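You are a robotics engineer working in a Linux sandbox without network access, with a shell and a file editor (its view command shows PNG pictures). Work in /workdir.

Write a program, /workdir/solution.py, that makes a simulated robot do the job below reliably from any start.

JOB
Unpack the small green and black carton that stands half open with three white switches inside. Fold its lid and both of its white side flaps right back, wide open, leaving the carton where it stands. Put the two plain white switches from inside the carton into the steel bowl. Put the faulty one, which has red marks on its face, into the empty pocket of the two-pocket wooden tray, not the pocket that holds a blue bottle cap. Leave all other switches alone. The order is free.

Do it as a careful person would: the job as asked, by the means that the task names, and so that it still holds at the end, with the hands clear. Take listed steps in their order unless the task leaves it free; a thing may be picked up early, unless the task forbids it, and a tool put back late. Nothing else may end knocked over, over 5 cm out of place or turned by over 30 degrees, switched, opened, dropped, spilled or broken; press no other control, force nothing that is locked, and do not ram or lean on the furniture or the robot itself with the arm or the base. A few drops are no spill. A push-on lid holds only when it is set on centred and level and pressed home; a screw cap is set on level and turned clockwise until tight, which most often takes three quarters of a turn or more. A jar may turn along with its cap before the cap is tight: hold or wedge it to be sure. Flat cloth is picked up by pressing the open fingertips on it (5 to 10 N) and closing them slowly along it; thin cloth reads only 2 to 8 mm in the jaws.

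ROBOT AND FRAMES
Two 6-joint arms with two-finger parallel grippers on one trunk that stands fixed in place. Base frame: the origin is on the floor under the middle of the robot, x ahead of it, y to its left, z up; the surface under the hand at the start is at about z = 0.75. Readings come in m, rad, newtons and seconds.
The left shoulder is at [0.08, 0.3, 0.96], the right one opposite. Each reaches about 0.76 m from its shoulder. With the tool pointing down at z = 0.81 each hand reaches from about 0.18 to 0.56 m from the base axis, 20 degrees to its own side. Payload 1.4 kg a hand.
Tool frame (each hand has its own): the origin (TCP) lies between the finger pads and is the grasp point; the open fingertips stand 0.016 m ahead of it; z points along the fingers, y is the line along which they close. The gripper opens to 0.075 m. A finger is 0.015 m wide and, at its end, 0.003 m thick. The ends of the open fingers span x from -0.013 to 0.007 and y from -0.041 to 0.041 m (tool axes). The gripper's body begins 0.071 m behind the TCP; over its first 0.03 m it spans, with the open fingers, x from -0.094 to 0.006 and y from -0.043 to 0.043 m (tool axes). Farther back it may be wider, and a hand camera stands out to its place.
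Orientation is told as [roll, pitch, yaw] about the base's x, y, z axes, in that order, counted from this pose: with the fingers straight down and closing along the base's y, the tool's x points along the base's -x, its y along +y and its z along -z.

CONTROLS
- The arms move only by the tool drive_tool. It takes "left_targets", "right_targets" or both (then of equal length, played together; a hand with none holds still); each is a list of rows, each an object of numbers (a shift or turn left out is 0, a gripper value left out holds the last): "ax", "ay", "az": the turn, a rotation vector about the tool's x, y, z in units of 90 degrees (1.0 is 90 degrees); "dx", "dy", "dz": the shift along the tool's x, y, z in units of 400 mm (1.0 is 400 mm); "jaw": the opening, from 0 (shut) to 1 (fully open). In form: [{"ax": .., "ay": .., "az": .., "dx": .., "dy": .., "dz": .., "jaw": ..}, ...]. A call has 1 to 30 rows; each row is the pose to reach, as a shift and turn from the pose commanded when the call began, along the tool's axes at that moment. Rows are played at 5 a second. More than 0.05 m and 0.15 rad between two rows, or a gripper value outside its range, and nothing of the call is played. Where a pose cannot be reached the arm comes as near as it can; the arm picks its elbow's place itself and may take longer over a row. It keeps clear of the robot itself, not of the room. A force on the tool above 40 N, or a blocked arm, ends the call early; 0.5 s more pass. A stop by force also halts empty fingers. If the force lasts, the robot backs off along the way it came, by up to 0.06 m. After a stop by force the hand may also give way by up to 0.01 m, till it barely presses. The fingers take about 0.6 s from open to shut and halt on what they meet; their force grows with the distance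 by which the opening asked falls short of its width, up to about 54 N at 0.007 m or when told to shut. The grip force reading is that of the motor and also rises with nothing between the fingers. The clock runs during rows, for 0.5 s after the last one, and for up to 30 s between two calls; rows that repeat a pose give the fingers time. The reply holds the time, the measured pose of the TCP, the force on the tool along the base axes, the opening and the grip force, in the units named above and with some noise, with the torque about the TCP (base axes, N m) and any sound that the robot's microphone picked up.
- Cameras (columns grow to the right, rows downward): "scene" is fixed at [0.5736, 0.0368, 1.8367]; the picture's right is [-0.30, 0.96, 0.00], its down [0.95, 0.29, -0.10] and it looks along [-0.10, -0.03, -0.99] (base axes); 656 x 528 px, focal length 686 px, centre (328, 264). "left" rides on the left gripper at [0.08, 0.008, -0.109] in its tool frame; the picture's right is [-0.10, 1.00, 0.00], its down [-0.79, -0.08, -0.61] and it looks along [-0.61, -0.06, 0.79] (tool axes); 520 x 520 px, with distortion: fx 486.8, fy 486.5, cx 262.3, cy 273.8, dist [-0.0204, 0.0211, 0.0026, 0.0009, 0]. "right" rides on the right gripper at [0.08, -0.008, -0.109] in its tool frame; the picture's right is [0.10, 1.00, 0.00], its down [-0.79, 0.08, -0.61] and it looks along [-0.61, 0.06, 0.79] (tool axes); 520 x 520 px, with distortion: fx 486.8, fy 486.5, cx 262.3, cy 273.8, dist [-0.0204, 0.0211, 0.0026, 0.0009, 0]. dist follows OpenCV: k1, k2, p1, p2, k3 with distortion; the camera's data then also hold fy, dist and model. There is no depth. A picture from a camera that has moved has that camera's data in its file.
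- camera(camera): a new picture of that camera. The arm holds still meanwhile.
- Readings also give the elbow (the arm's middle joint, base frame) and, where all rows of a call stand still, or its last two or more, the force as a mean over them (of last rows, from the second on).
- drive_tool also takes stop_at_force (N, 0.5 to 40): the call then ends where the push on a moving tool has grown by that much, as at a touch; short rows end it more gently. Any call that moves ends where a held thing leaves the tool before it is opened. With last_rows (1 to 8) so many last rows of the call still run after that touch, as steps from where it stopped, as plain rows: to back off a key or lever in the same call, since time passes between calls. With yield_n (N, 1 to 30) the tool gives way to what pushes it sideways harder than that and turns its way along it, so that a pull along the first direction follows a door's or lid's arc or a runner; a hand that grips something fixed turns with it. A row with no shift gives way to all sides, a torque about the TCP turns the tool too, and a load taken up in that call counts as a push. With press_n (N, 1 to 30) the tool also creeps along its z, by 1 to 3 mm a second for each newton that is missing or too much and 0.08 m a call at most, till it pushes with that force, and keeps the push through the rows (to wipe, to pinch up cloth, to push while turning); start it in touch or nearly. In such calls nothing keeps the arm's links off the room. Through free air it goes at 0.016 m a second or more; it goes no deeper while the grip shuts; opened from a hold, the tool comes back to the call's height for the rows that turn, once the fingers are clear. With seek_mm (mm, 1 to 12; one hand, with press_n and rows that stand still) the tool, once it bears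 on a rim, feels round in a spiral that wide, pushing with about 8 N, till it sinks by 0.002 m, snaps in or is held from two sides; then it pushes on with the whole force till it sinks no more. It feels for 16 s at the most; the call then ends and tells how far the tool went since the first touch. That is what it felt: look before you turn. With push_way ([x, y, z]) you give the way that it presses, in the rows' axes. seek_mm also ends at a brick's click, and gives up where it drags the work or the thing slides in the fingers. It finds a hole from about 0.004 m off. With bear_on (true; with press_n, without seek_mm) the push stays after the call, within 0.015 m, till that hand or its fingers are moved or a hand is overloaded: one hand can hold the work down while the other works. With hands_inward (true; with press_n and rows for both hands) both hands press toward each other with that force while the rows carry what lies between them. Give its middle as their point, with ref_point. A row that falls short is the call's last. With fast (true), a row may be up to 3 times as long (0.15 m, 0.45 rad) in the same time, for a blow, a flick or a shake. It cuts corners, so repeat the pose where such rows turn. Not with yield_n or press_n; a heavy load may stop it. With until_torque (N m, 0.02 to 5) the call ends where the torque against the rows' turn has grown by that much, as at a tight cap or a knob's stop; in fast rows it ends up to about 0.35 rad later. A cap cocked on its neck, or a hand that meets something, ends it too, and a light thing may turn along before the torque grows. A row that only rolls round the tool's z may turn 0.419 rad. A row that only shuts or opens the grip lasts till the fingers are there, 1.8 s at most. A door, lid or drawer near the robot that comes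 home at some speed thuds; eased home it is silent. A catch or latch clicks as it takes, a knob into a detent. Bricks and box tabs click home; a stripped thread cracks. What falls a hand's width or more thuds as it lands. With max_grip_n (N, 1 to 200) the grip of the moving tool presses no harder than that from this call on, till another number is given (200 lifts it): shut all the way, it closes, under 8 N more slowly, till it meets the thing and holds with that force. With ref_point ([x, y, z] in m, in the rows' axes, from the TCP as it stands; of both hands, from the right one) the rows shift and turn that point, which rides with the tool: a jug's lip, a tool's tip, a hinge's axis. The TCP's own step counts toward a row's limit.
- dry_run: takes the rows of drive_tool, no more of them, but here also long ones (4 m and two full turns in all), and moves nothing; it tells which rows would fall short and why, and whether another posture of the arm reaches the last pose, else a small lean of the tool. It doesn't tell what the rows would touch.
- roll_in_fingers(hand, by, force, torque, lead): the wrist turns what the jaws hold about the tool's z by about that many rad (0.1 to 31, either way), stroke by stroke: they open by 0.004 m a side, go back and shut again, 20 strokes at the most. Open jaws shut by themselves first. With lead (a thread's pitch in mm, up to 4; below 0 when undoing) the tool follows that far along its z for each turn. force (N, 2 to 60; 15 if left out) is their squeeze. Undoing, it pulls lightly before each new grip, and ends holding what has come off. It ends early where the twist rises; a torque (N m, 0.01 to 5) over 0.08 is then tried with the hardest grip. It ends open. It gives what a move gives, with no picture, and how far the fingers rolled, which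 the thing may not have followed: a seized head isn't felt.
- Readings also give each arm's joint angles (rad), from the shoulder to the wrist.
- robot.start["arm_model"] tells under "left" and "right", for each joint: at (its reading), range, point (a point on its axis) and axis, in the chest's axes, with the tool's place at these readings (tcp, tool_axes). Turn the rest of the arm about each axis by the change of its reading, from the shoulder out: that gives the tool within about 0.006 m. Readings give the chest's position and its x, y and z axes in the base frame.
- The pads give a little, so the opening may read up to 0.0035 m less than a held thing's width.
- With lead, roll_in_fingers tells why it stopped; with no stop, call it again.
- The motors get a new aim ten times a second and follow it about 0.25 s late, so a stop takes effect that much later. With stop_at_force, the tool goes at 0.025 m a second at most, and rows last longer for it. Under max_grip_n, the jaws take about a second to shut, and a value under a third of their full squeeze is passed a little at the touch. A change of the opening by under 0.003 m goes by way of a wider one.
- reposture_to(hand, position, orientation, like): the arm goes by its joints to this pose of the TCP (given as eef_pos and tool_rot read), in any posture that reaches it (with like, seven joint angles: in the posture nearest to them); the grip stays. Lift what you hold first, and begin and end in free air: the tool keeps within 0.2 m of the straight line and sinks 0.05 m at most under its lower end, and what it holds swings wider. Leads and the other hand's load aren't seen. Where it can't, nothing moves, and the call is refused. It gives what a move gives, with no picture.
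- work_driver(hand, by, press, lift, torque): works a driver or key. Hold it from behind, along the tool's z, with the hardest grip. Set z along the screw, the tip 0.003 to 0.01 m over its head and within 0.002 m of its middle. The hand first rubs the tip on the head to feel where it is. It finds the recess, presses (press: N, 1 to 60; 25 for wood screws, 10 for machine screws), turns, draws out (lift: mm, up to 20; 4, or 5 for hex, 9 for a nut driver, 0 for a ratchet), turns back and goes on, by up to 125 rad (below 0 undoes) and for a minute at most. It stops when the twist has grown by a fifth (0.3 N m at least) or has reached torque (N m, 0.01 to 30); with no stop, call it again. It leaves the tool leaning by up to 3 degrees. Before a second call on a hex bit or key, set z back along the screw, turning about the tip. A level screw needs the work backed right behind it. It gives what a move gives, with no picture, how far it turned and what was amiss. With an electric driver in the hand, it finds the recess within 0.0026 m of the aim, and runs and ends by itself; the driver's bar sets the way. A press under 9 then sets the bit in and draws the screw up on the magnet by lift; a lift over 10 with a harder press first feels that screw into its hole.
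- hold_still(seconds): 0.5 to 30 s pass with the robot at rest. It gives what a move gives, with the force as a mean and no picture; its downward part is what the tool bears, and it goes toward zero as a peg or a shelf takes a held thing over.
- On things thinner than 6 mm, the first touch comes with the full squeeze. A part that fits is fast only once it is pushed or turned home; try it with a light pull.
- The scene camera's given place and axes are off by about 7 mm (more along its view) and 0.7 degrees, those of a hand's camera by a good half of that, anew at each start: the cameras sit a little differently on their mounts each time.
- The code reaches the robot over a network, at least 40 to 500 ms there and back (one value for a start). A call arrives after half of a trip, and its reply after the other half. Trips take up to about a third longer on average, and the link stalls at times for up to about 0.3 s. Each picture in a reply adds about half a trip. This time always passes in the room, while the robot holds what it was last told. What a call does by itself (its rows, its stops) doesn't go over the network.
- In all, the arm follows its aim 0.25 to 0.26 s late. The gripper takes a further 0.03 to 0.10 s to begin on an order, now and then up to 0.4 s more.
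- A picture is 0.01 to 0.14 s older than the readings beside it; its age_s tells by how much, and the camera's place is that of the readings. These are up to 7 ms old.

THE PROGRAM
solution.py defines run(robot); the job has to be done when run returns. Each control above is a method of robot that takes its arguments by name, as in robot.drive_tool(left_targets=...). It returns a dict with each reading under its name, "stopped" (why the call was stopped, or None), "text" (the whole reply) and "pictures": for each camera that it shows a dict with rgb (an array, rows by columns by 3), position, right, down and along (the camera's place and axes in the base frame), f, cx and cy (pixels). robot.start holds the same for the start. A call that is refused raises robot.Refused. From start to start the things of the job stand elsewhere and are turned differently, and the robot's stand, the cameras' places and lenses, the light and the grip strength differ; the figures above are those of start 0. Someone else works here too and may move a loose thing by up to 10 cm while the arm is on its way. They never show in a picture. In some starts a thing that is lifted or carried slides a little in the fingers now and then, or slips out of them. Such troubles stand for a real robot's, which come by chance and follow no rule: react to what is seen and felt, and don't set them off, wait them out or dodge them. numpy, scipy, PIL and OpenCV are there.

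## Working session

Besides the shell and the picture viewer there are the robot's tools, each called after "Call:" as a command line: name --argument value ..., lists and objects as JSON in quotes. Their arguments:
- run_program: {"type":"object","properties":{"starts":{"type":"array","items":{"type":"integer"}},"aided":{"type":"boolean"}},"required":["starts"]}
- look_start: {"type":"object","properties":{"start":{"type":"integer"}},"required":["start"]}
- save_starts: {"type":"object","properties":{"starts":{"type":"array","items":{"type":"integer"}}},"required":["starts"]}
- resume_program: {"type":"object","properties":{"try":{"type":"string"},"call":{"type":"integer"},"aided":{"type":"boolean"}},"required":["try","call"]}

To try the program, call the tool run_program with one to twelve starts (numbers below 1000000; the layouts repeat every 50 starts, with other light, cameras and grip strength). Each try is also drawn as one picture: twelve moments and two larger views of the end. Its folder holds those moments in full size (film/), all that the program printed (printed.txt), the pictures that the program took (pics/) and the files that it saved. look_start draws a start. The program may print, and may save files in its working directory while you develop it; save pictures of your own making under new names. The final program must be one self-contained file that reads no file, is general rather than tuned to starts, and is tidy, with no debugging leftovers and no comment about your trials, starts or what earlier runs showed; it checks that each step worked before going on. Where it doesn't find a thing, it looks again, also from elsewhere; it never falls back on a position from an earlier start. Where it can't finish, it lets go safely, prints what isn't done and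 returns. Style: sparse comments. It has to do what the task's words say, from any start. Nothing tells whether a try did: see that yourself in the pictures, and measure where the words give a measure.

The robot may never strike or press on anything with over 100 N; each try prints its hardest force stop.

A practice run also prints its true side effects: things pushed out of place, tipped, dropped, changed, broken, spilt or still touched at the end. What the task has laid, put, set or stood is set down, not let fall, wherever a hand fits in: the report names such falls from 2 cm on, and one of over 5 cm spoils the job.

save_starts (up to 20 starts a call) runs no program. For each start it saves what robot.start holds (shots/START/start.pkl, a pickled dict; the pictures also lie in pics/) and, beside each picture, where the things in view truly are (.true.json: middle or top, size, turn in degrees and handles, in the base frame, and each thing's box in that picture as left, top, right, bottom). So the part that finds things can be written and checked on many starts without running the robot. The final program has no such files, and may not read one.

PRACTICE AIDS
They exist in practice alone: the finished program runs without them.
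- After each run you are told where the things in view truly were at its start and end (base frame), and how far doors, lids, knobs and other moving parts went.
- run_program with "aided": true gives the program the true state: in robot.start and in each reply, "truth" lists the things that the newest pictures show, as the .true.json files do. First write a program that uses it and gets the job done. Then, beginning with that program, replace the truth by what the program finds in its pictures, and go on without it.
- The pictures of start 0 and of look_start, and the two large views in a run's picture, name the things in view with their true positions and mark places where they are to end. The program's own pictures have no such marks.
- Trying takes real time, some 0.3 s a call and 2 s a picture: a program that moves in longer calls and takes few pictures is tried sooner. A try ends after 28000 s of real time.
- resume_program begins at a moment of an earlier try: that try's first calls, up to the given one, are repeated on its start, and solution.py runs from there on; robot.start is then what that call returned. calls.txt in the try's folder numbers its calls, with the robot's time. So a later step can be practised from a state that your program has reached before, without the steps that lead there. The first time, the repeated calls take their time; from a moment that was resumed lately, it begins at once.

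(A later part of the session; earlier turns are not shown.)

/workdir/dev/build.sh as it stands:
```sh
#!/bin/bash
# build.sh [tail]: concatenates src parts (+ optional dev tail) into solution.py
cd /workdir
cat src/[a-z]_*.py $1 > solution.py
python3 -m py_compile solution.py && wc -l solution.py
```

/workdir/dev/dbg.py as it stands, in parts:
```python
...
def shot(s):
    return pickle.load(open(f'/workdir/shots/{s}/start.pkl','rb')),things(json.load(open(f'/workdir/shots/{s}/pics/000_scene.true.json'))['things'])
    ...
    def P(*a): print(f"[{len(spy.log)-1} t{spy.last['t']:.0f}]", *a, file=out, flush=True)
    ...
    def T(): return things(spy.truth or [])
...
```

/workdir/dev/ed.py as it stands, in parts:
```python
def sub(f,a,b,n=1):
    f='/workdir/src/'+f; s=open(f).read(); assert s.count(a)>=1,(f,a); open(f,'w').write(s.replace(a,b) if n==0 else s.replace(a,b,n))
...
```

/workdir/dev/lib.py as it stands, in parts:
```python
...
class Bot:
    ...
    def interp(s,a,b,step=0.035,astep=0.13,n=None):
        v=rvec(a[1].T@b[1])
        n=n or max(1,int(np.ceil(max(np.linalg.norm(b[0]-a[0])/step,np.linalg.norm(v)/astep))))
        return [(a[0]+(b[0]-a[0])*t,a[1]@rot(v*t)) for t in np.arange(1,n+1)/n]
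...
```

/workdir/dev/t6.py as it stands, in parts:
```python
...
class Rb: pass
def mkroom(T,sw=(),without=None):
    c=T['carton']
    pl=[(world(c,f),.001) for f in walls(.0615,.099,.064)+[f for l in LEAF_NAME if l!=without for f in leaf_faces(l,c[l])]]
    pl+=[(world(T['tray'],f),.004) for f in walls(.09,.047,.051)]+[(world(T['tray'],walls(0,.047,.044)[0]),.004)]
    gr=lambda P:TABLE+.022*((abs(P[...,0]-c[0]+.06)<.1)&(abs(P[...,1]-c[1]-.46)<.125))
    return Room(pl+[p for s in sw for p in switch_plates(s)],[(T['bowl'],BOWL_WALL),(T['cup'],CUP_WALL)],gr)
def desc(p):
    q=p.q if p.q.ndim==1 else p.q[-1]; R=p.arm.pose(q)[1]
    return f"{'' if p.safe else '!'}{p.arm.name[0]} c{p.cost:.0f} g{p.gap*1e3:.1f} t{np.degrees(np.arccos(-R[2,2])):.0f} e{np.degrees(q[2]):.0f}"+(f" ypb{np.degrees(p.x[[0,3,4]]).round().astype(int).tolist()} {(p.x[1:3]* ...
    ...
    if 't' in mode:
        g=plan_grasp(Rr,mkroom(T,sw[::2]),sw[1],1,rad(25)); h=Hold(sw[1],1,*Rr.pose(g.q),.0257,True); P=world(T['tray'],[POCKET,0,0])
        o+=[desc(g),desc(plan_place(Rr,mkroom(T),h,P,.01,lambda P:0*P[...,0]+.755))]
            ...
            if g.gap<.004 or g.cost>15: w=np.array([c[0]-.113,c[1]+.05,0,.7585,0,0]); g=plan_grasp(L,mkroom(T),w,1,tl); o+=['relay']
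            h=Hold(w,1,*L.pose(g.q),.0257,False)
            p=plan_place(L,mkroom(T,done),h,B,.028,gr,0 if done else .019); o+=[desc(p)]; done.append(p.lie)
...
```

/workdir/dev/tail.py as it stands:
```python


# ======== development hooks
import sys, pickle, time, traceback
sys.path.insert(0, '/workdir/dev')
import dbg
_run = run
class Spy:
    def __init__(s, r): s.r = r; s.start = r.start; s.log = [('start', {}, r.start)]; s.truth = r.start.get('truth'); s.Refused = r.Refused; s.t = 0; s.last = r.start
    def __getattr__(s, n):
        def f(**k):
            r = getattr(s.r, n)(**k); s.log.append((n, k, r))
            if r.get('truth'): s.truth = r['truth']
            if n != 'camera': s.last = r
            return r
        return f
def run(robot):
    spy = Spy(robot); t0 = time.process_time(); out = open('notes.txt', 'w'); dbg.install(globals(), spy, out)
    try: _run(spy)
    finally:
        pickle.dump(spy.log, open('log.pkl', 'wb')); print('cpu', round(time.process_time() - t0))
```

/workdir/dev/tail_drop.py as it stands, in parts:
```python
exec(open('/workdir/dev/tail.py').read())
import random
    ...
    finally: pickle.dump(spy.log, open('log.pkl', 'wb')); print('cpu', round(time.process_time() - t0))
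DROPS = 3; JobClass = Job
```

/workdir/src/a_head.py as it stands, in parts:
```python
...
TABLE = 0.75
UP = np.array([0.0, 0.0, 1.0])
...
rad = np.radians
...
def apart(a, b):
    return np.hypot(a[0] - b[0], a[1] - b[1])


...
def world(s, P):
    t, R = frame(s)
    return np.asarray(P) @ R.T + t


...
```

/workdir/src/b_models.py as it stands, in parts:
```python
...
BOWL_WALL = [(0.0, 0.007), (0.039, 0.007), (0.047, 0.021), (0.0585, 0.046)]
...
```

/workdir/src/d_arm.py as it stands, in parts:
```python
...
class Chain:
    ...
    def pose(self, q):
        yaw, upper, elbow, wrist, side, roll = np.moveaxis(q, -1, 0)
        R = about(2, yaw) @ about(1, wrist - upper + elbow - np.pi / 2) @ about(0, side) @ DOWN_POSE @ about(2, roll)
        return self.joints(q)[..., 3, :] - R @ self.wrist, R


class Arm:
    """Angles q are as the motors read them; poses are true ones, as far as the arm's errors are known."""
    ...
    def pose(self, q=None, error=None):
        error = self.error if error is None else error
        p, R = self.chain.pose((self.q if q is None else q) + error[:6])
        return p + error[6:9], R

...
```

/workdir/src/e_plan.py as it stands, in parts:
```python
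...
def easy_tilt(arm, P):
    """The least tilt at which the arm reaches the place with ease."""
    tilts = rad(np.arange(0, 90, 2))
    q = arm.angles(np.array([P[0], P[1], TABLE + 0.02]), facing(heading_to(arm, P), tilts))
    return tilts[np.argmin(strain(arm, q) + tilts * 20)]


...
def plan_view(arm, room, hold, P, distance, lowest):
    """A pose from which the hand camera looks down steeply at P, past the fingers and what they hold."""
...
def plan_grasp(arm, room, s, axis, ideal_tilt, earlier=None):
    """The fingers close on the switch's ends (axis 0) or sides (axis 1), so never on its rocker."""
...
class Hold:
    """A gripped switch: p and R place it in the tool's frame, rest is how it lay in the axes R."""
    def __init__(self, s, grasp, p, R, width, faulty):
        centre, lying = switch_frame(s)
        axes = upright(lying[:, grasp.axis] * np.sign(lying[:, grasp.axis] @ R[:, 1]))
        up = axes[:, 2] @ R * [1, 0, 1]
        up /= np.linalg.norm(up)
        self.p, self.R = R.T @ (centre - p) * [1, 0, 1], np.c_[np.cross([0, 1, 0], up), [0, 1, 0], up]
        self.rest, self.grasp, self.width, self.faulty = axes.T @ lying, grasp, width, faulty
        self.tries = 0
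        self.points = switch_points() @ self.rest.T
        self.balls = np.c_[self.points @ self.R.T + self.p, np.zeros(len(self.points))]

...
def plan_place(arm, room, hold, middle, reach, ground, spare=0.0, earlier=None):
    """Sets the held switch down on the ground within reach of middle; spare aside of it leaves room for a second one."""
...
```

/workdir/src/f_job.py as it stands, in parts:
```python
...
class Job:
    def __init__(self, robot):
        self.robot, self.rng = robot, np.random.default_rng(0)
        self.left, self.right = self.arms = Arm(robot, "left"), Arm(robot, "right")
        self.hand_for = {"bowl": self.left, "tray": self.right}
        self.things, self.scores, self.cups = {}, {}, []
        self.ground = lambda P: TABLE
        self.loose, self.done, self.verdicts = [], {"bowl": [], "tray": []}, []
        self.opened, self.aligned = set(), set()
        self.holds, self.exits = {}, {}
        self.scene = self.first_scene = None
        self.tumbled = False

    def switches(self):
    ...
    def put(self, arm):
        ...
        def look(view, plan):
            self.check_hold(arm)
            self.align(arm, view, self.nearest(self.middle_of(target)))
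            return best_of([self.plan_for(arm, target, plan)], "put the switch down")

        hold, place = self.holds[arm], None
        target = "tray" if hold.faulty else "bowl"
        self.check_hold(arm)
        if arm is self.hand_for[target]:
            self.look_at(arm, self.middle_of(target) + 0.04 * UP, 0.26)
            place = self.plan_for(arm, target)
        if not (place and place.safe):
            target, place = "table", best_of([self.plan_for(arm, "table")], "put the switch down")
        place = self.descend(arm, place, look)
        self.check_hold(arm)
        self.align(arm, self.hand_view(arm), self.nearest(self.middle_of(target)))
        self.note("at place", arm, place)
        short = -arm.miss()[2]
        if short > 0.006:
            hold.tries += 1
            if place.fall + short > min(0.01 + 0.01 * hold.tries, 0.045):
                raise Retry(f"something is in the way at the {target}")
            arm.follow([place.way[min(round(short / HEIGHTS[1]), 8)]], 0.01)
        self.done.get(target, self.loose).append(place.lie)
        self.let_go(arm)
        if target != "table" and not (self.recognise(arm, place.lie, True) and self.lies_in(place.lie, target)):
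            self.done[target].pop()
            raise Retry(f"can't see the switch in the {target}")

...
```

View /tmp/v.png

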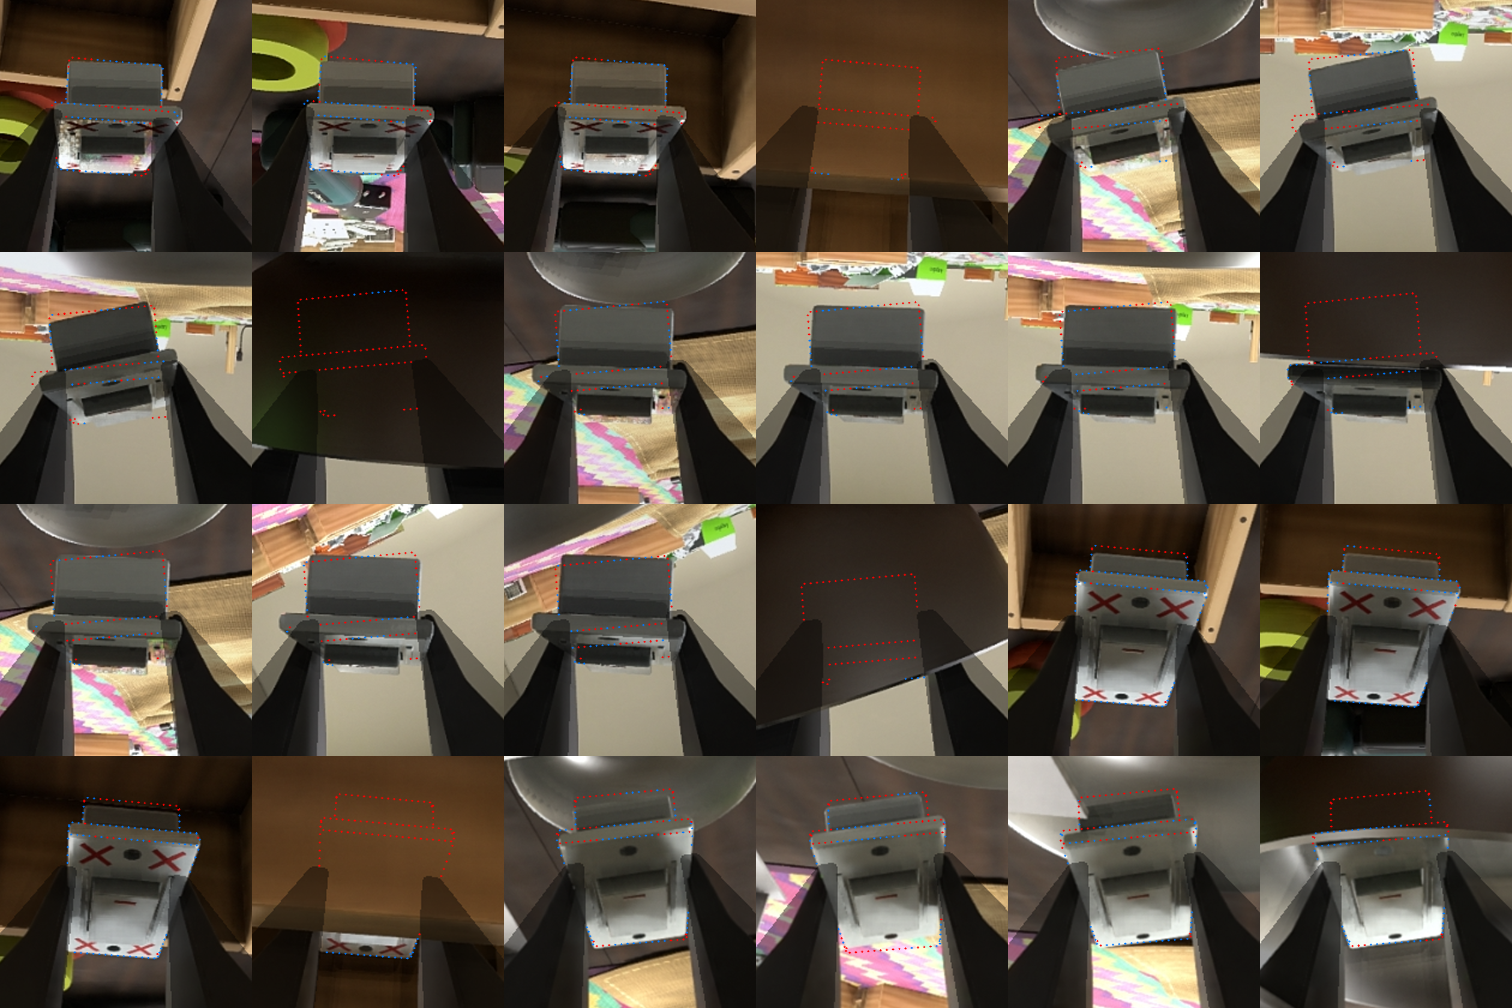

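```bash
cd /workdir && cat > /tmp/edit3.py <<'E'
import sys; sys.path.insert(0,'/workdir/dev')
from ed import *
sub('f_job.py','        if arm is self.hand_for[target]:\n            self.look_at','        if arm is self.hand_for[target] and hold.hitches < 2:\n            self.look_at')
sub('f_job.py','''            hold.tries += 1
            if place.fall + short > min(0.01 + 0.01 * hold.tries, 0.045):''','''            hold.hitches += 1
            self.hitches += 1
            if place.fall + short > min(0.015 + 0.005 * self.hitches, 0.04):''')
sub('f_job.py','        self.tumbled = False\n','        self.tumbled, self.hitches = False, 0\n')
sub('e_plan.py','        self.tries = 0\n','        self.hitches = 0\n')
E
python3 /tmp/edit3.py; sed -i 's/Hold(sw\[1\],1,/Hold(sw[1],g,/; s/Hold(w,1,/Hold(w,g,/' dev/t6.py; cat > dev/t13.py <<'E'
"""Planner on moved bowls."""
import sys; sys.path.insert(0,'dev')
from t6 import *
rng=np.random.default_rng(int(sys.argv[1]))
for it in range(int(sys.argv[2])):
    s=rng.integers(50); d,T=shot(s); rb=Rb(); rb.start=d; L=Arm(rb,'left'); c=T['carton']; c[3:]=rad([170,174,174])
    T.setdefault('cup',np.r_[c[:2]+[-.12,.23],0]); T.setdefault('tray',np.r_[c[:2]+[-.04,-.26],0]); T['tray'][2]=0
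    B0=T['bowl'].copy()
    while True:
        a=rng.uniform(0,7); B=B0+rng.uniform(.04,.1)*np.r_[np.cos(a),np.sin(a),0]; r=B[:2]-c[:2]
        if apart(B,T['cup'])>.1 and np.hypot(max(abs(r[0])-.0625,0),max(abs(r[1])-.1,0))>.065 and np.hypot(max(abs(r[0]+.06)-.08,0),max(abs(r[1]-.46)-.105,0))>.065: break
    T['bowl']=B; M=world(B,[0,0,0]); o=[f'{s} c{c[:2].round(2)} b{B[:2].round(2)} rel{r.round(2)}']
    gr=lambda P:TABLE+np.interp(np.linalg.norm(P[...,:2]-B[:2],axis=-1),*np.array(BOWL_WALL).T,right=.1)
    v=plan_view(L,mkroom(T),True,M+.04*UP,.26,TABLE+.12); o.append('view '+desc(v))
    done=[]
    for tl in (np.clip(easy_tilt(L,B0),rad(27),rad(48)),np.clip(easy_tilt(L,B),rad(27),rad(48))):
        w=np.array([c[0]-.113,c[1]+.05,0,.7585,0,0]); g=plan_grasp(L,mkroom(T),w,1,tl)
        h=Hold(w,g,*L.pose(g.q),.0257,False)
        p=plan_place(L,mkroom(T,done),h,M,.028,gr,0 if done else .019); o+=[f'{np.degrees(tl):.0f}: '+desc(p)]
        if p.safe: done.append(p.lie)
    print(*o,sep=' | ',flush=True)
E
(python3 dev/t13.py 1 22 > /tmp/a.txt &  python3 dev/t13.py 2 22 > /tmp/b.txt; wait); cat /tmp/a.txt /tmp/b.txt | sed 's/ypb[^s]*s/s/g'
```

```text
23 c[ 0.62 -0.02] b[0.8 0.2] rel[0.18 0.22] | view l c13 g30.0 t38 e32 | 48: l c35 g1.1 t66 e31 s0.1 f14 | 48: l c37 g4.1 t61 e22 s0.4 f24
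25 c[0.53 0.03] b[0.73 0.34] rel[0.2  0.31] | view l c6 g30.0 t32 e33 | 34: l c3 g7.9 t48 e34 s0.1 f6 | 48: l c4 g6.6 t49 e39 s0.1 f10
43 c[ 0.54 -0.02] b[0.6  0.17] rel[0.06 0.19] | view l c0 g30.0 t19 e34 | 27: l c3 g6.9 t31 e35 s0.5 f5 | 27: l c6 g7.3 t32 e37 s0.7 f13
21 c[0.51 0.03] b[0.49 0.2 ] rel[-0.02  0.17] | view l c0 g30.0 t14 e74 | 27: l c6 g6.6 t32 e79 s1.2 f7 | 27: l c10 g6.3 t32 e96 s0.9 f12
43 c[ 0.54 -0.02] b[0.59 0.16] rel[0.05 0.18] | view l c0 g30.0 t17 e34 | 27: l c4 g7.4 t33 e36 s0.8 f7 | 27: l c9 g6.3 t28 e58 s0.7 f15
37 c[ 0.57 -0.02] b[0.6  0.26] rel[0.03 0.28] | view l c0 g30.0 t16 e34 | 28: l c1 g7.4 t28 e57 s0.1 f6 | 27: l c4 g6.3 t28 e60 s0.4 f9
19 c[0.52 0.03] b[0.66 0.29] rel[0.14 0.26] | view l c2 g30.0 t24 e33 | 30: l c2 g7.2 t33 e35 s0.4 f6 | 32: l c4 g6.9 t37 e41 s0.1 f11
20 c[ 0.56 -0.02] b[0.72 0.27] rel[0.17 0.29] | view l c6 g30.0 t31 e32 | 40: l c2 g7.3 t47 e33 s0.6 f4 | 48: l c4 g6.8 t47 e37 s0.1 f12
24 c[0.54 0.03] b[0.74 0.38] rel[0.2  0.35] | view l c7 g30.0 t33 e32 | 30: l c6 g7.7 t52 e32 s0.2 f9 | 48: l c5 g6.3 t54 e36 s0.1 f10
24 c[0.54 0.03] b[0.68 0.26] rel[0.15 0.23] | view l c3 g30.0 t27 e33 | 30: l c2 g7.3 t37 e33 s0.0 f6 | 38: l c4 g6.5 t41 e46 s0.1 f10
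46 c[ 0.56 -0.02] b[0.75 0.38] rel[0.19 0.4 ] | view l c8 g30.0 t34 e32 | 44: l c4 g7.7 t56 e30 s0.3 f9 | 48: l c7 g6.5 t58 e31 s0.1 f15
13 c[ 0.54 -0.02] b[0.51 0.16] rel[-0.03  0.18] | view l c0 g30.0 t14 e61 | 27: l c2 g7.3 t33 e92 s0.5 f7 | 27: l c5 g6.6 t26 e85 s1.1 f11
21 c[0.51 0.03] b[0.56 0.23] rel[0.05 0.2 ] | view l c0 g30.0 t14 e47 | 27: l c2 g7.6 t29 e57 s0.6 f6 | 27: l c3 g6.4 t27 e66 s0.2 f9
31 c[ 0.59 -0.02] b[0.63 0.21] rel[0.04 0.23] | view l c1 g30.0 t21 e33 | 38: l c1 g7.2 t40 e64 s0.4 f5 | 27: l c4 g6.0 t26 e33 s0.1 f9
18 c[ 0.51 -0.02] b[0.56 0.16] rel[0.05 0.17] | view l c0 g30.0 t14 e38 | 27: l c11 g5.8 t38 e61 s1.0 f11 | 27: l c19 g5.9 t38 e82 s0.3 f21
3 c[ 0.63 -0.07] b[0.63 0.13] rel[0.  0.2] | view l c2 g30.0 t23 e33 | 34: l c3 g7.8 t39 e38 s0.7 f6 | 30: l c4 g6.2 t37 e36 s0.1 f10
17 c[0.51 0.03] b[0.59 0.25] rel[0.08 0.23] | view l c0 g30.0 t15 e34 | 30: l c1 g7.5 t30 e63 s0.1 f6 | 27: l c4 g6.2 t26 e61 s0.3 f11
41 c[0.61 0.03] b[0.68 0.23] rel[0.07 0.2 ] | view l c3 g30.0 t26 e33 | 30: l c4 g7.6 t43 e34 s0.3 f8 | 36: l c8 g6.4 t38 e45 s0.5 f16
27 c[0.55 0.03] b[0.67 0.24] rel[0.13 0.21] | view l c3 g30.0 t26 e33 | 34: l c1 g7.4 t36 e35 s0.0 f5 | 36: l c4 g6.6 t38 e39 s0.1 f11
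40 c[ 0.55 -0.02] b[0.63 0.26] rel[0.08 0.28] | view l c1 g30.0 t21 e33 | 27: l c1 g7.6 t28 e39 s0.1 f6 | 27: l c4 g6.8 t29 e41 s0.3 f11
17 c[0.51 0.03] b[0.74 0.33] rel[0.23 0.31] | view l c7 g30.0 t32 e33 | 30: l c4 g7.5 t49 e32 s0.0 f8 | 48: l c4 g6.5 t51 e35 s0.3 f9
9 c[ 0.56 -0.02] b[0.75 0.14] rel[0.18 0.16] | view l c10 g30.0 t35 e32 | 34: l c10 g7.3 t58 e30 s0.0 f15 | 48: l c8 g6.5 t59 e30 s0.5 f15
41 c[0.61 0.03] b[0.71 0.32] rel[0.1  0.29] | view l c5 g30.0 t30 e33 | 30: l c2 g7.5 t44 e34 s0.1 f6 | 44: l c4 g6.7 t46 e42 s0.2 f11
13 c[ 0.54 -0.02] b[0.61 0.21] rel[0.06 0.23] | view l c0 g30.0 t18 e34 | 27: l c1 g7.4 t25 e47 s0.2 f6 | 27: l c4 g7.0 t28 e51 s0.2 f12
10 c[ 0.54 -0.07] b[0.63 0.13] rel[0.09 0.2 ] | view l c2 g30.0 t24 e33 | 36: l c2 g7.6 t41 e45 s0.4 f6 | 30: l c3 g6.6 t33 e33 s0.3 f9
32 c[0.51 0.03] b[0.61 0.27] rel[0.1  0.24] | view l c0 g30.0 t17 e34 | 27: l c1 g7.4 t28 e55 s0.0 f6 | 27: l c4 g7.0 t27 e48 s0.1 f11
19 c[0.52 0.03] b[0.67 0.3 ] rel[0.15 0.27] | view l c2 g30.0 t25 e33 | 30: l c1 g7.3 t34 e34 s0.0 f5 | 34: l c4 g7.3 t35 e38 s0.2 f12
19 c[0.52 0.03] b[0.57 0.2 ] rel[0.05 0.17] | view l c0 g30.0 t14 e39 | 30: l c18 g2.9 t31 e63 s0.2 f14 | 27: l c23 g4.6 t28 e62 s0.3 f22
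43 c[ 0.54 -0.02] b[0.58 0.23] rel[0.04 0.25] | view l c0 g30.0 t14 e35 | 27: l c1 g7.4 t27 e62 s0.0 f6 | 27: l c4 g6.4 t28 e59 s0.4 f10
38 c[0.51 0.03] b[0.62 0.33] rel[0.11 0.3 ] | view l c0 g30.0 t18 e34 | 27: l c1 g7.4 t26 e45 s0.0 f6 | 27: l c4 g7.0 t27 e45 s0.1 f12
26 c[ 0.56 -0.02] b[0.63 0.22] rel[0.07 0.24] | view l c1 g30.0 t21 e33 | 27: l c1 g7.2 t28 e40 s0.0 f5 | 27: l c4 g7.1 t28 e38 s0.3 f10
33 c[ 0.53 -0.02] b[0.58 0.24] rel[0.05 0.26] | view l c0 g30.0 t14 e38 | 28: l c1 g7.5 t28 e67 s0.4 f6 | 27: l c4 g6.6 t25 e56 s0.2 f11
39 c[0.58 0.03] b[0.67 0.21] rel[0.08 0.18] | view l c3 g30.0 t25 e33 | 27: l c5 g6.6 t35 e32 s0.0 f12 | 34: l c8 g6.0 t40 e31 s0.0 f14
29 c[ 0.61 -0.07] b[0.81 0.23] rel[0.19 0.3 ] | view l c14 g30.0 t39 e32 | 48: l c40 g0.7 t65 e31 s0.2 f12 | 48: l c49 g2.0 t69 e27 s0.4 f25
3 c[ 0.63 -0.07] b[0.66 0.22] rel[0.04 0.29] | view l c2 g30.0 t25 e33 | 34: l c1 g7.1 t36 e42 s0.0 f5 | 34: l c3 g6.9 t34 e34 s0.2 f11
41 c[0.61 0.03] b[0.73 0.29] rel[0.12 0.26] | view l c6 g30.0 t32 e33 | 30: l c4 g7.7 t48 e33 s0.1 f8 | 48: l c4 g6.9 t50 e36 s0.0 f11
28 c[ 0.6  -0.02] b[0.76 0.18] rel[0.16 0.2 ] | view l c10 g30.0 t36 e32 | 38: l c10 g5.9 t57 e28 s0.0 f15 | 48: l c9 g6.7 t59 e29 s0.2 f15
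22 c[ 0.56 -0.02] b[0.57 0.23] rel[0.01 0.25] | view l c0 g30.0 t14 e44 | 32: l c1 g7.6 t32 e75 s0.2 f6 | 27: l c3 g7.0 t24 e56 s0.1 f10
39 c[0.58 0.03] b[0.61 0.27] rel[0.03 0.24] | view l c0 g30.0 t18 e34 | 27: l c1 g7.4 t27 e46 s0.0 f5 | 27: l c4 g6.6 t28 e50 s0.3 f10
29 c[ 0.61 -0.07] b[0.75 0.31] rel[0.14 0.38] | view l c8 g30.0 t34 e32 | 48: l c3 g7.2 t56 e31 s0.2 f9 | 48: l c8 g6.8 t58 e32 s0.7 f16
7 c[ 0.56 -0.02] b[0.73 0.23] rel[0.17 0.25] | view l c6 g30.0 t32 e33 | 27: l c5 g7.9 t47 e32 s0.4 f8 | 48: l c4 g6.5 t48 e34 s0.1 f10
5 c[ 0.56 -0.02] b[0.67 0.22] rel[0.12 0.24] | view l c3 g30.0 t26 e33 | 27: l c2 g7.3 t36 e33 s0.2 f6 | 36: l c4 g6.4 t41 e47 s0.1 f10
26 c[ 0.56 -0.02] b[0.64 0.27] rel[0.08 0.29] | view l c1 g30.0 t21 e33 | 27: l c1 g7.3 t27 e36 s0.2 f5 | 27: l c4 g7.2 t29 e39 s0.3 f12
24 c[0.54 0.03] b[0.61 0.27] rel[0.07 0.24] | view l c0 g30.0 t17 e34 | 30: l c1 g7.5 t30 e59 s0.0 f5 | 27: l c4 g7.2 t28 e51 s0.3 f12
```

```bash
cd /workdir && sed -i 's/^DROPS = 3/DROPS = 2/' dev/tail_drop.py && dev/build.sh dev/tail_drop.py
```

```text
1482 solution.py
```

Call:
run_program --starts '[218,219,220,222]' --aided true

```text
start 218: the program ran to its end; ended at 563 s after 153 calls; force stops 0; side effects: returned switch was dropped, not set down; red-crossed returned switch was let fall 8 cm into its place; picture: runs/019_start218/film.png
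truly, at the start (base frame, m): small pale green carton lid middle [0.566, -0.015, 0.885], turned to 86.1 degrees (shut 0.0, open 170.0); small pale green carton left flap middle [0.517, 0.07, 0.842], turned to 64.9 degrees (shut 0.0, open 175.0); small pale green carton right flap middle [0.517, -0.1, 0.842], turned to 64.9 degrees (shut 0.0, open 175.0); red-crossed returned switch middle [0.51, -0.015, 0.76], turned 180.0 degrees; divided wooden tray near part top [0.514, -0.275, 0.755], turned -180.0 degrees; piano switch middle [0.51, 0.035, 0.76], turned 180.0 degrees; steel bowl middle [0.581, 0.245, 0.773], turned 165.0 degrees; piano switch middle [0.51, -0.065, 0.76], turned 180.0 degrees; blue bottle cap middle [0.422, -0.275, 0.763], turned -180.0 degrees; plastic cup middle [0.39, 0.215, 0.788], turned -180.0 degrees; divided wooden tray middle [0.47, -0.275, 0.777], turned -180.0 degrees; kitchen scale middle [0.45, 0.445, 0.759], turned -180.0 degrees; kitchen scale tare button middle [0.395, 0.531, 0.769], slid to -0.0 (shut 0.0, open 0.002); piano switch rocker middle [0.51, -0.065, 0.771], turned to 0.0 degrees (shut 0.0, open 10.0); yellow duster middle [0.575, -0.504, 0.757], its own corners [[0.681, -0.428, 0.751], [0.46, -0.41, 0.753], [0.469, -0.586, 0.751], [0.653, -0.604, 0.751]], 67% lying open; piano switch rocker middle [0.51, 0.035, 0.771], turned to 0.0 degrees (shut 0.0, open 10.0)
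truly, at the end (base frame, m): small pale green carton lid middle [0.641, -0.016, 0.83], turned to 169.8 degrees (shut 0.0, open 170.0); small pale green carton left flap middle [0.517, 0.116, 0.816], turned to 175.0 degrees (shut 0.0, open 175.0); small pale green carton right flap middle [0.517, -0.147, 0.816], turned to 175.0 degrees (shut 0.0, open 175.0); red-crossed returned switch middle [0.488, -0.088, 0.764], turned 175.0 degrees; divided wooden tray near part top [0.514, -0.275, 0.755], turned -180.0 degrees; piano switch middle [0.51, 0.034, 0.76], turned -180.0 degrees; steel bowl middle [0.581, 0.245, 0.773], turned 165.0 degrees; piano switch middle [0.518, -0.051, 0.76], turned -174.0 degrees; kitchen scale tare button middle [0.395, 0.531, 0.769], slid to -0.0 (shut 0.0, open 0.002); kitchen scale middle [0.45, 0.445, 0.759], turned -180.0 degrees; blue bottle cap middle [0.422, -0.275, 0.763], turned -180.0 degrees; plastic cup middle [0.39, 0.215, 0.788], turned -180.0 degrees; divided wooden tray middle [0.47, -0.275, 0.777], turned -180.0 degrees; yellow duster middle [0.575, -0.504, 0.757], its own corners [[0.681, -0.428, 0.751], [0.46, -0.41, 0.753], [0.469, -0.586, 0.751], [0.653, -0.604, 0.751]], 67% lying open
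truly, parts that move: small pale green carton lid turns from 0 (shut) to 170 (open) degrees: 86.1 at the start, 86.1 to 169.8 on the way, 169.8 at the end; small pale green carton left flap turns from 0 (shut) to 175 (open) degrees: 64.9 at the start, 64.9 to 175 on the way, 175 at the end; small pale green carton right flap turns from 0 (shut) to 175 (open) degrees: 64.9 at the start, 64.9 to 175 on the way, 175 at the end; kitchen scale tare button slides from 0 (shut) to 2 (open) mm: -0 at the start, -0 to -0 on the way, -0 at the end; piano switch rocker turns from 0 (shut) to 10 (open) degrees: 0 at the start, 0 to 0 on the way, 0 at the end; piano switch rocker turns from 0 (shut) to 10 (open) degrees: 0 at the start, 0 to 0 on the way, 0 at the end; piano switch rocker turns from 0 (shut) to 10 (open) degrees: 0 at the start, 0 to 0 on the way, 0 at the end; piano switch rocker turns from 0 (shut) to 10 (open) degrees: 0 at the start, 0 to 0 on the way, 0 at the end
drop hook
Looking again: the switch has left the fingers
drop hook
Looking again: the switch has left the fingers
Looking again: the switch isn't where it was
Looking again: the switch isn't where it was
Looking again: the switch isn't where it was
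Looking again: the switch isn't where it was
Looking again: the switch isn't where it was
Looking again: the switch isn't where it was
Looking again: the switch isn't where it was
Looking again: the switch isn't where it was
Looking again: the switch isn't where it was
Looking again: the switch isn't where it was
Looking again: the switch isn't where it was
Looking again: the switch isn't where it was
Looking again: the switch has moved
Looking again: the switch isn't where it was
Not done: the bowl holds 0 of 2 switches; the tray holds 0 of 1 switches
cpu 218

start 219: the program ran to its end; ended at 618 s after 194 calls; force stops 0; side effects: returned switch was dropped, not set down; red-crossed returned switch was let fall 9 cm into its place; picture: runs/019_start219/film.png
truly, at the start (base frame, m): small pale green carton lid middle [0.578, 0.03, 0.885], turned to 86.1 degrees (shut 0.0, open 170.0); small pale green carton left flap middle [0.529, 0.115, 0.842], turned to 64.9 degrees (shut 0.0, open 175.0); small pale green carton right flap middle [0.529, -0.055, 0.842], turned to 64.9 degrees (shut 0.0, open 175.0); red-crossed returned switch middle [0.522, 0.03, 0.76], turned 180.0 degrees; divided wooden tray near part top [0.526, -0.23, 0.755], turned -180.0 degrees; piano switch middle [0.522, 0.08, 0.76], turned 180.0 degrees; steel bowl middle [0.654, 0.238, 0.773], turned -127.0 degrees; piano switch middle [0.522, -0.02, 0.76], turned 180.0 degrees; plastic cup middle [0.402, 0.26, 0.788], turned -180.0 degrees; blue bottle cap middle [0.434, -0.23, 0.763], turned -180.0 degrees; divided wooden tray middle [0.482, -0.23, 0.777], turned -180.0 degrees; kitchen scale middle [0.462, 0.49, 0.759], turned 180.0 degrees; piano switch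 rocker middle [0.522, 0.08, 0.771], turned to 0.0 degrees (shut 0.0, open 10.0); yellow duster middle [0.625, -0.404, 0.757], its own corners [[0.731, -0.328, 0.751], [0.51, -0.31, 0.753], [0.519, -0.486, 0.751], [0.703, -0.504, 0.751]], 67% lying open; kitchen scale tare button middle [0.407, 0.576, 0.769], slid to -0.0 (shut 0.0, open 0.002); piano switch rocker middle [0.522, 0.03, 0.771], turned to 0.0 degrees (shut 0.0, open 10.0)
truly, at the end (base frame, m): small pale green carton lid middle [0.653, 0.03, 0.829], turned to 170.0 degrees (shut 0.0, open 170.0); small pale green carton left flap middle [0.529, 0.161, 0.816], turned to 175.0 degrees (shut 0.0, open 175.0); small pale green carton right flap middle [0.529, -0.101, 0.816], turned to 174.7 degrees (shut 0.0, open 175.0); red-crossed returned switch middle [0.53, -0.057, 0.764], turned 179.0 degrees; divided wooden tray near part top [0.526, -0.23, 0.755], turned -180.0 degrees; piano switch middle [0.522, 0.08, 0.76], turned 180.0 degrees; steel bowl middle [0.654, 0.238, 0.773], turned -127.0 degrees; piano switch middle [0.651, 0.219, 0.765], turned 161.0 degrees; plastic cup middle [0.402, 0.26, 0.788], turned -180.0 degrees; kitchen scale middle [0.462, 0.49, 0.759], turned 180.0 degrees; kitchen scale tare button middle [0.407, 0.576, 0.769], slid to -0.0 (shut 0.0, open 0.002); blue bottle cap middle [0.434, -0.23, 0.763], turned -180.0 degrees; divided wooden tray middle [0.482, -0.23, 0.777], turned -180.0 degrees; yellow duster middle [0.625, -0.404, 0.757], its own corners [[0.731, -0.328, 0.751], [0.51, -0.31, 0.753], [0.519, -0.486, 0.751], [0.703, -0.504, 0.751]], 67% lying open
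truly, parts that move: small pale green carton lid turns from 0 (shut) to 170 (open) degrees: 86.1 at the start, 86.1 to 170 on the way, 170 at the end; small pale green carton left flap turns from 0 (shut) to 175 (open) degrees: 64.9 at the start, 64.9 to 175 on the way, 175 at the end; small pale green carton right flap turns from 0 (shut) to 175 (open) degrees: 64.9 at the start, 64.9 to 174.7 on the way, 174.7 at the end; piano switch rocker turns from 0 (shut) to 10 (open) degrees: 0 at the start, 0 to 0 on the way, 0 at the end; kitchen scale tare button slides from 0 (shut) to 2 (open) mm: -0 at the start, -0 to -0 on the way, -0 at the end; piano switch rocker turns from 0 (shut) to 10 (open) degrees: 0 at the start, 0 to 0 on the way, 0 at the end; piano switch rocker turns from 0 (shut) to 10 (open) degrees: 0 at the start, 0 to 0 on the way, 0 at the end; piano switch rocker turns from 0 (shut) to 10 (open) degrees: 0 at the start, 0 to 0 on the way, 0 at the end
drop hook
Looking again: the switch has left the fingers
drop hook
Looking again: the switch has left the fingers
Looking again: the switch isn't where it was
Looking again: the switch has moved
Looking again: the switch isn't where it was
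Looking again: the switch isn't where it was
Looking again: the switch isn't where it was
Looking again: the switch isn't where it was
Looking again: the switch has moved
Looking again: the switch has moved
Looking again: the switch has moved
Looking again: the switch isn't where it was
Looking again: the switch isn't where it was
Looking again: the switch isn't where it was
Looking again: the switch has moved
Not done: the bowl holds 1 of 2 switches; the tray holds 0 of 1 switches
cpu 216

start 220: the program ran to its end; ended at 405 s after 152 calls; force stops 0; side effects: none; picture: runs/019_start220/film.png
truly, at the start (base frame, m): small pale green carton lid middle [0.611, -0.02, 0.885], turned to 86.1 degrees (shut 0.0, open 170.0); small pale green carton left flap middle [0.562, 0.065, 0.842], turned to 64.9 degrees (shut 0.0, open 175.0); small pale green carton right flap middle [0.562, -0.105, 0.842], turned to 64.9 degrees (shut 0.0, open 175.0); red-crossed returned switch middle [0.555, -0.02, 0.76], turned 180.0 degrees; divided wooden tray near part top [0.559, -0.28, 0.755], turned -180.0 degrees; piano switch middle [0.555, 0.03, 0.76], turned 180.0 degrees; steel bowl middle [0.693, 0.316, 0.773], turned -160.0 degrees; piano switch middle [0.555, -0.07, 0.76], turned 180.0 degrees; blue bottle cap middle [0.467, -0.28, 0.763], turned -180.0 degrees; plastic cup middle [0.435, 0.21, 0.788], turned -180.0 degrees; divided wooden tray middle [0.515, -0.28, 0.777], turned -180.0 degrees; kitchen scale middle [0.495, 0.44, 0.759], turned 180.0 degrees; kitchen scale tare button middle [0.44, 0.526, 0.769], slid to -0.0 (shut 0.0, open 0.002); yellow duster middle [0.575, -0.454, 0.757], its own corners [[0.681, -0.378, 0.751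], [0.46, -0.36, 0.753], [0.469, -0.536, 0.751], [0.653, -0.554, 0.751]], 67% lying open; piano switch rocker middle [0.555, -0.07, 0.771], turned to 0.0 degrees (shut 0.0, open 10.0); piano switch rocker middle [0.555, 0.03, 0.771], turned to 0.0 degrees (shut 0.0, open 10.0)
truly, at the end (base frame, m): small pale green carton lid middle [0.686, -0.02, 0.829], turned to 170.0 degrees (shut 0.0, open 170.0); small pale green carton left flap middle [0.562, 0.111, 0.816], turned to 173.6 degrees (shut 0.0, open 175.0); small pale green carton right flap middle [0.562, -0.152, 0.816], turned to 175.0 degrees (shut 0.0, open 175.0); red-crossed returned switch middle [0.561, -0.28, 0.763], turned 180.0 degrees; divided wooden tray near part top [0.559, -0.28, 0.755], turned 180.0 degrees; piano switch middle [0.693, 0.335, 0.765], turned -167.0 degrees; steel bowl middle [0.693, 0.316, 0.773], turned -160.0 degrees; piano switch middle [0.689, 0.3, 0.765], turned 173.0 degrees; kitchen scale tare button middle [0.44, 0.526, 0.769], slid to -0.0 (shut 0.0, open 0.002); blue bottle cap middle [0.467, -0.28, 0.763], turned 180.0 degrees; kitchen scale middle [0.495, 0.44, 0.759], turned 180.0 degrees; plastic cup middle [0.435, 0.21, 0.788], turned -180.0 degrees; divided wooden tray middle [0.515, -0.28, 0.777], turned 180.0 degrees; piano switch rocker middle [0.561, -0.28, 0.774], turned to 0.0 degrees (shut 0.0, open 10.0); yellow duster middle [0.575, -0.454, 0.757], its own corners [[0.681, -0.378, 0.751], [0.46, -0.36, 0.753], [0.469, -0.536, 0.751], [0.653, -0.554, 0.751]], 67% lying open
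truly, parts that move: small pale green carton lid turns from 0 (shut) to 170 (open) degrees: 86.1 at the start, 86.1 to 170 on the way, 170 at the end; small pale green carton left flap turns from 0 (shut) to 175 (open) degrees: 64.9 at the start, 64.9 to 173.6 on the way, 173.6 at the end; small pale green carton right flap turns from 0 (shut) to 175 (open) degrees: 64.9 at the start, 64.9 to 175 on the way, 175 at the end; kitchen scale tare button slides from 0 (shut) to 2 (open) mm: -0 at the start, -0 to -0 on the way, -0 at the end; piano switch rocker turns from 0 (shut) to 10 (open) degrees: 0 at the start, 0 to 0 on the way, 0 at the end; piano switch rocker turns from 0 (shut) to 10 (open) degrees: 0 at the start, 0 to 0 on the way, 0 at the end; piano switch rocker turns from 0 (shut) to 10 (open) degrees: 0 at the start, 0 to 0 on the way, 0 at the end; piano switch rocker turns from 0 (shut) to 10 (open) degrees: -0 at the start, -0 to -0 on the way, -0 at the end
drop hook
Looking again: the switch has left the fingers
drop hook
Looking again: the switch has left the fingers
Done.
cpu 105

start 222: the program ran to its end; ended at 577 s after 153 calls; force stops 0; side effects: returned switch was dropped, not set down; red-crossed returned switch was let fall 8 cm into its place; picture: runs/019_start222/film.png
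truly, at the start (base frame, m): small pale green carton lid middle [0.612, -0.02, 0.885], turned to 86.1 degrees (shut 0.0, open 170.0); small pale green carton left flap middle [0.563, 0.065, 0.842], turned to 64.9 degrees (shut 0.0, open 175.0); small pale green carton right flap middle [0.563, -0.105, 0.842], turned to 64.9 degrees (shut 0.0, open 175.0); red-crossed returned switch middle [0.556, -0.02, 0.76], turned 180.0 degrees; divided wooden tray near part top [0.56, -0.28, 0.755], turned -180.0 degrees; piano switch middle [0.556, 0.03, 0.76], turned 180.0 degrees; steel bowl middle [0.654, 0.187, 0.773], turned 95.0 degrees; piano switch middle [0.556, -0.07, 0.76], turned 180.0 degrees; blue bottle cap middle [0.468, -0.28, 0.763], turned -180.0 degrees; plastic cup middle [0.436, 0.21, 0.788], turned -180.0 degrees; divided wooden tray middle [0.516, -0.28, 0.777], turned -180.0 degrees; kitchen scale middle [0.496, 0.44, 0.759], turned 180.0 degrees; yellow duster middle [0.575, -0.454, 0.757], its own corners [[0.681, -0.378, 0.751], [0.46, -0.36, 0.753], [0.469, -0.536, 0.751], [0.653, -0.554, 0.751]], 67% lying open; piano switch rocker middle [0.556, -0.07, 0.771], turned to 0.0 degrees (shut 0.0, open 10.0); piano switch rocker middle [0.556, 0.03, 0.771], turned to 0.0 degrees (shut 0.0, open 10.0); piano switch rocker middle [0.556, -0.02, 0.771], turned to 0.0 degrees (shut 0.0, open 10.0)
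truly, at the end (base frame, m): small pale green carton lid middle [0.687, -0.02, 0.829], turned to 170.0 degrees (shut 0.0, open 170.0); small pale green carton left flap middle [0.563, 0.111, 0.816], turned to 175.0 degrees (shut 0.0, open 175.0); small pale green carton right flap middle [0.564, -0.152, 0.816], turned to 174.6 degrees (shut 0.0, open 175.0); red-crossed returned switch middle [0.581, -0.1, 0.76], turned 170.0 degrees; divided wooden tray near part top [0.56, -0.28, 0.755], turned -180.0 degrees; piano switch middle [0.557, 0.03, 0.76], turned -180.0 degrees; steel bowl middle [0.654, 0.187, 0.773], turned 95.0 degrees; piano switch middle [0.561, -0.068, 0.76], turned -179.0 degrees; blue bottle cap middle [0.468, -0.28, 0.763], turned -180.0 degrees; kitchen scale middle [0.496, 0.44, 0.759], turned 180.0 degrees; plastic cup middle [0.436, 0.21, 0.788], turned -180.0 degrees; divided wooden tray middle [0.516, -0.28, 0.777], turned -180.0 degrees; yellow duster middle [0.575, -0.454, 0.757], its own corners [[0.681, -0.378, 0.751], [0.46, -0.36, 0.753], [0.469, -0.536, 0.751], [0.653, -0.554, 0.751]], 67% lying open
truly, parts that move: small pale green carton lid turns from 0 (shut) to 170 (open) degrees: 86.1 at the start, 86.1 to 170 on the way, 170 at the end; small pale green carton left flap turns from 0 (shut) to 175 (open) degrees: 64.9 at the start, 64.9 to 175 on the way, 175 at the end; small pale green carton right flap turns from 0 (shut) to 175 (open) degrees: 64.9 at the start, 64.9 to 174.6 on the way, 174.6 at the end; piano switch rocker turns from 0 (shut) to 10 (open) degrees: 0 at the start, 0 to 0 on the way, 0 at the end; piano switch rocker turns from 0 (shut) to 10 (open) degrees: 0 at the start, 0 to 0 on the way, 0 at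 the end; piano switch rocker turns from 0 (shut) to 10 (open) degrees: 0 at the start, 0 to 0 on the way, 0 at the end; piano switch rocker turns from 0 (shut) to 10 (open) degrees: 0 at the start, 0 to 0 on the way, 0 at the end; piano switch rocker turns from 0 (shut) to 10 (open) degrees: 0 at the start, 0 to 0 on the way, 0 at the end
Looking again: the fingers missed the switch
drop hook
Looking again: the switch has left the fingers
drop hook
Looking again: the switch has left the fingers
Looking again: no safe way to grasp the switch
Looking again: no safe way to grasp the switch
Looking again: no safe way to grasp the switch
Looking again: no safe way to grasp the switch
Looking again: no safe way to grasp the switch
Looking again: no safe way to grasp the switch
Looking again: no safe way to grasp the switch
Looking again: no safe way to grasp the switch
Looking again: no safe way to grasp the switch
Looking again: no safe way to grasp the switch
Looking again: no safe way to grasp the switch
Looking again: no safe way to grasp the switch
Looking again: no safe way to grasp the switch
Not done: the bowl holds 0 of 2 switches; the tray holds 0 of 1 switches
cpu 261
```

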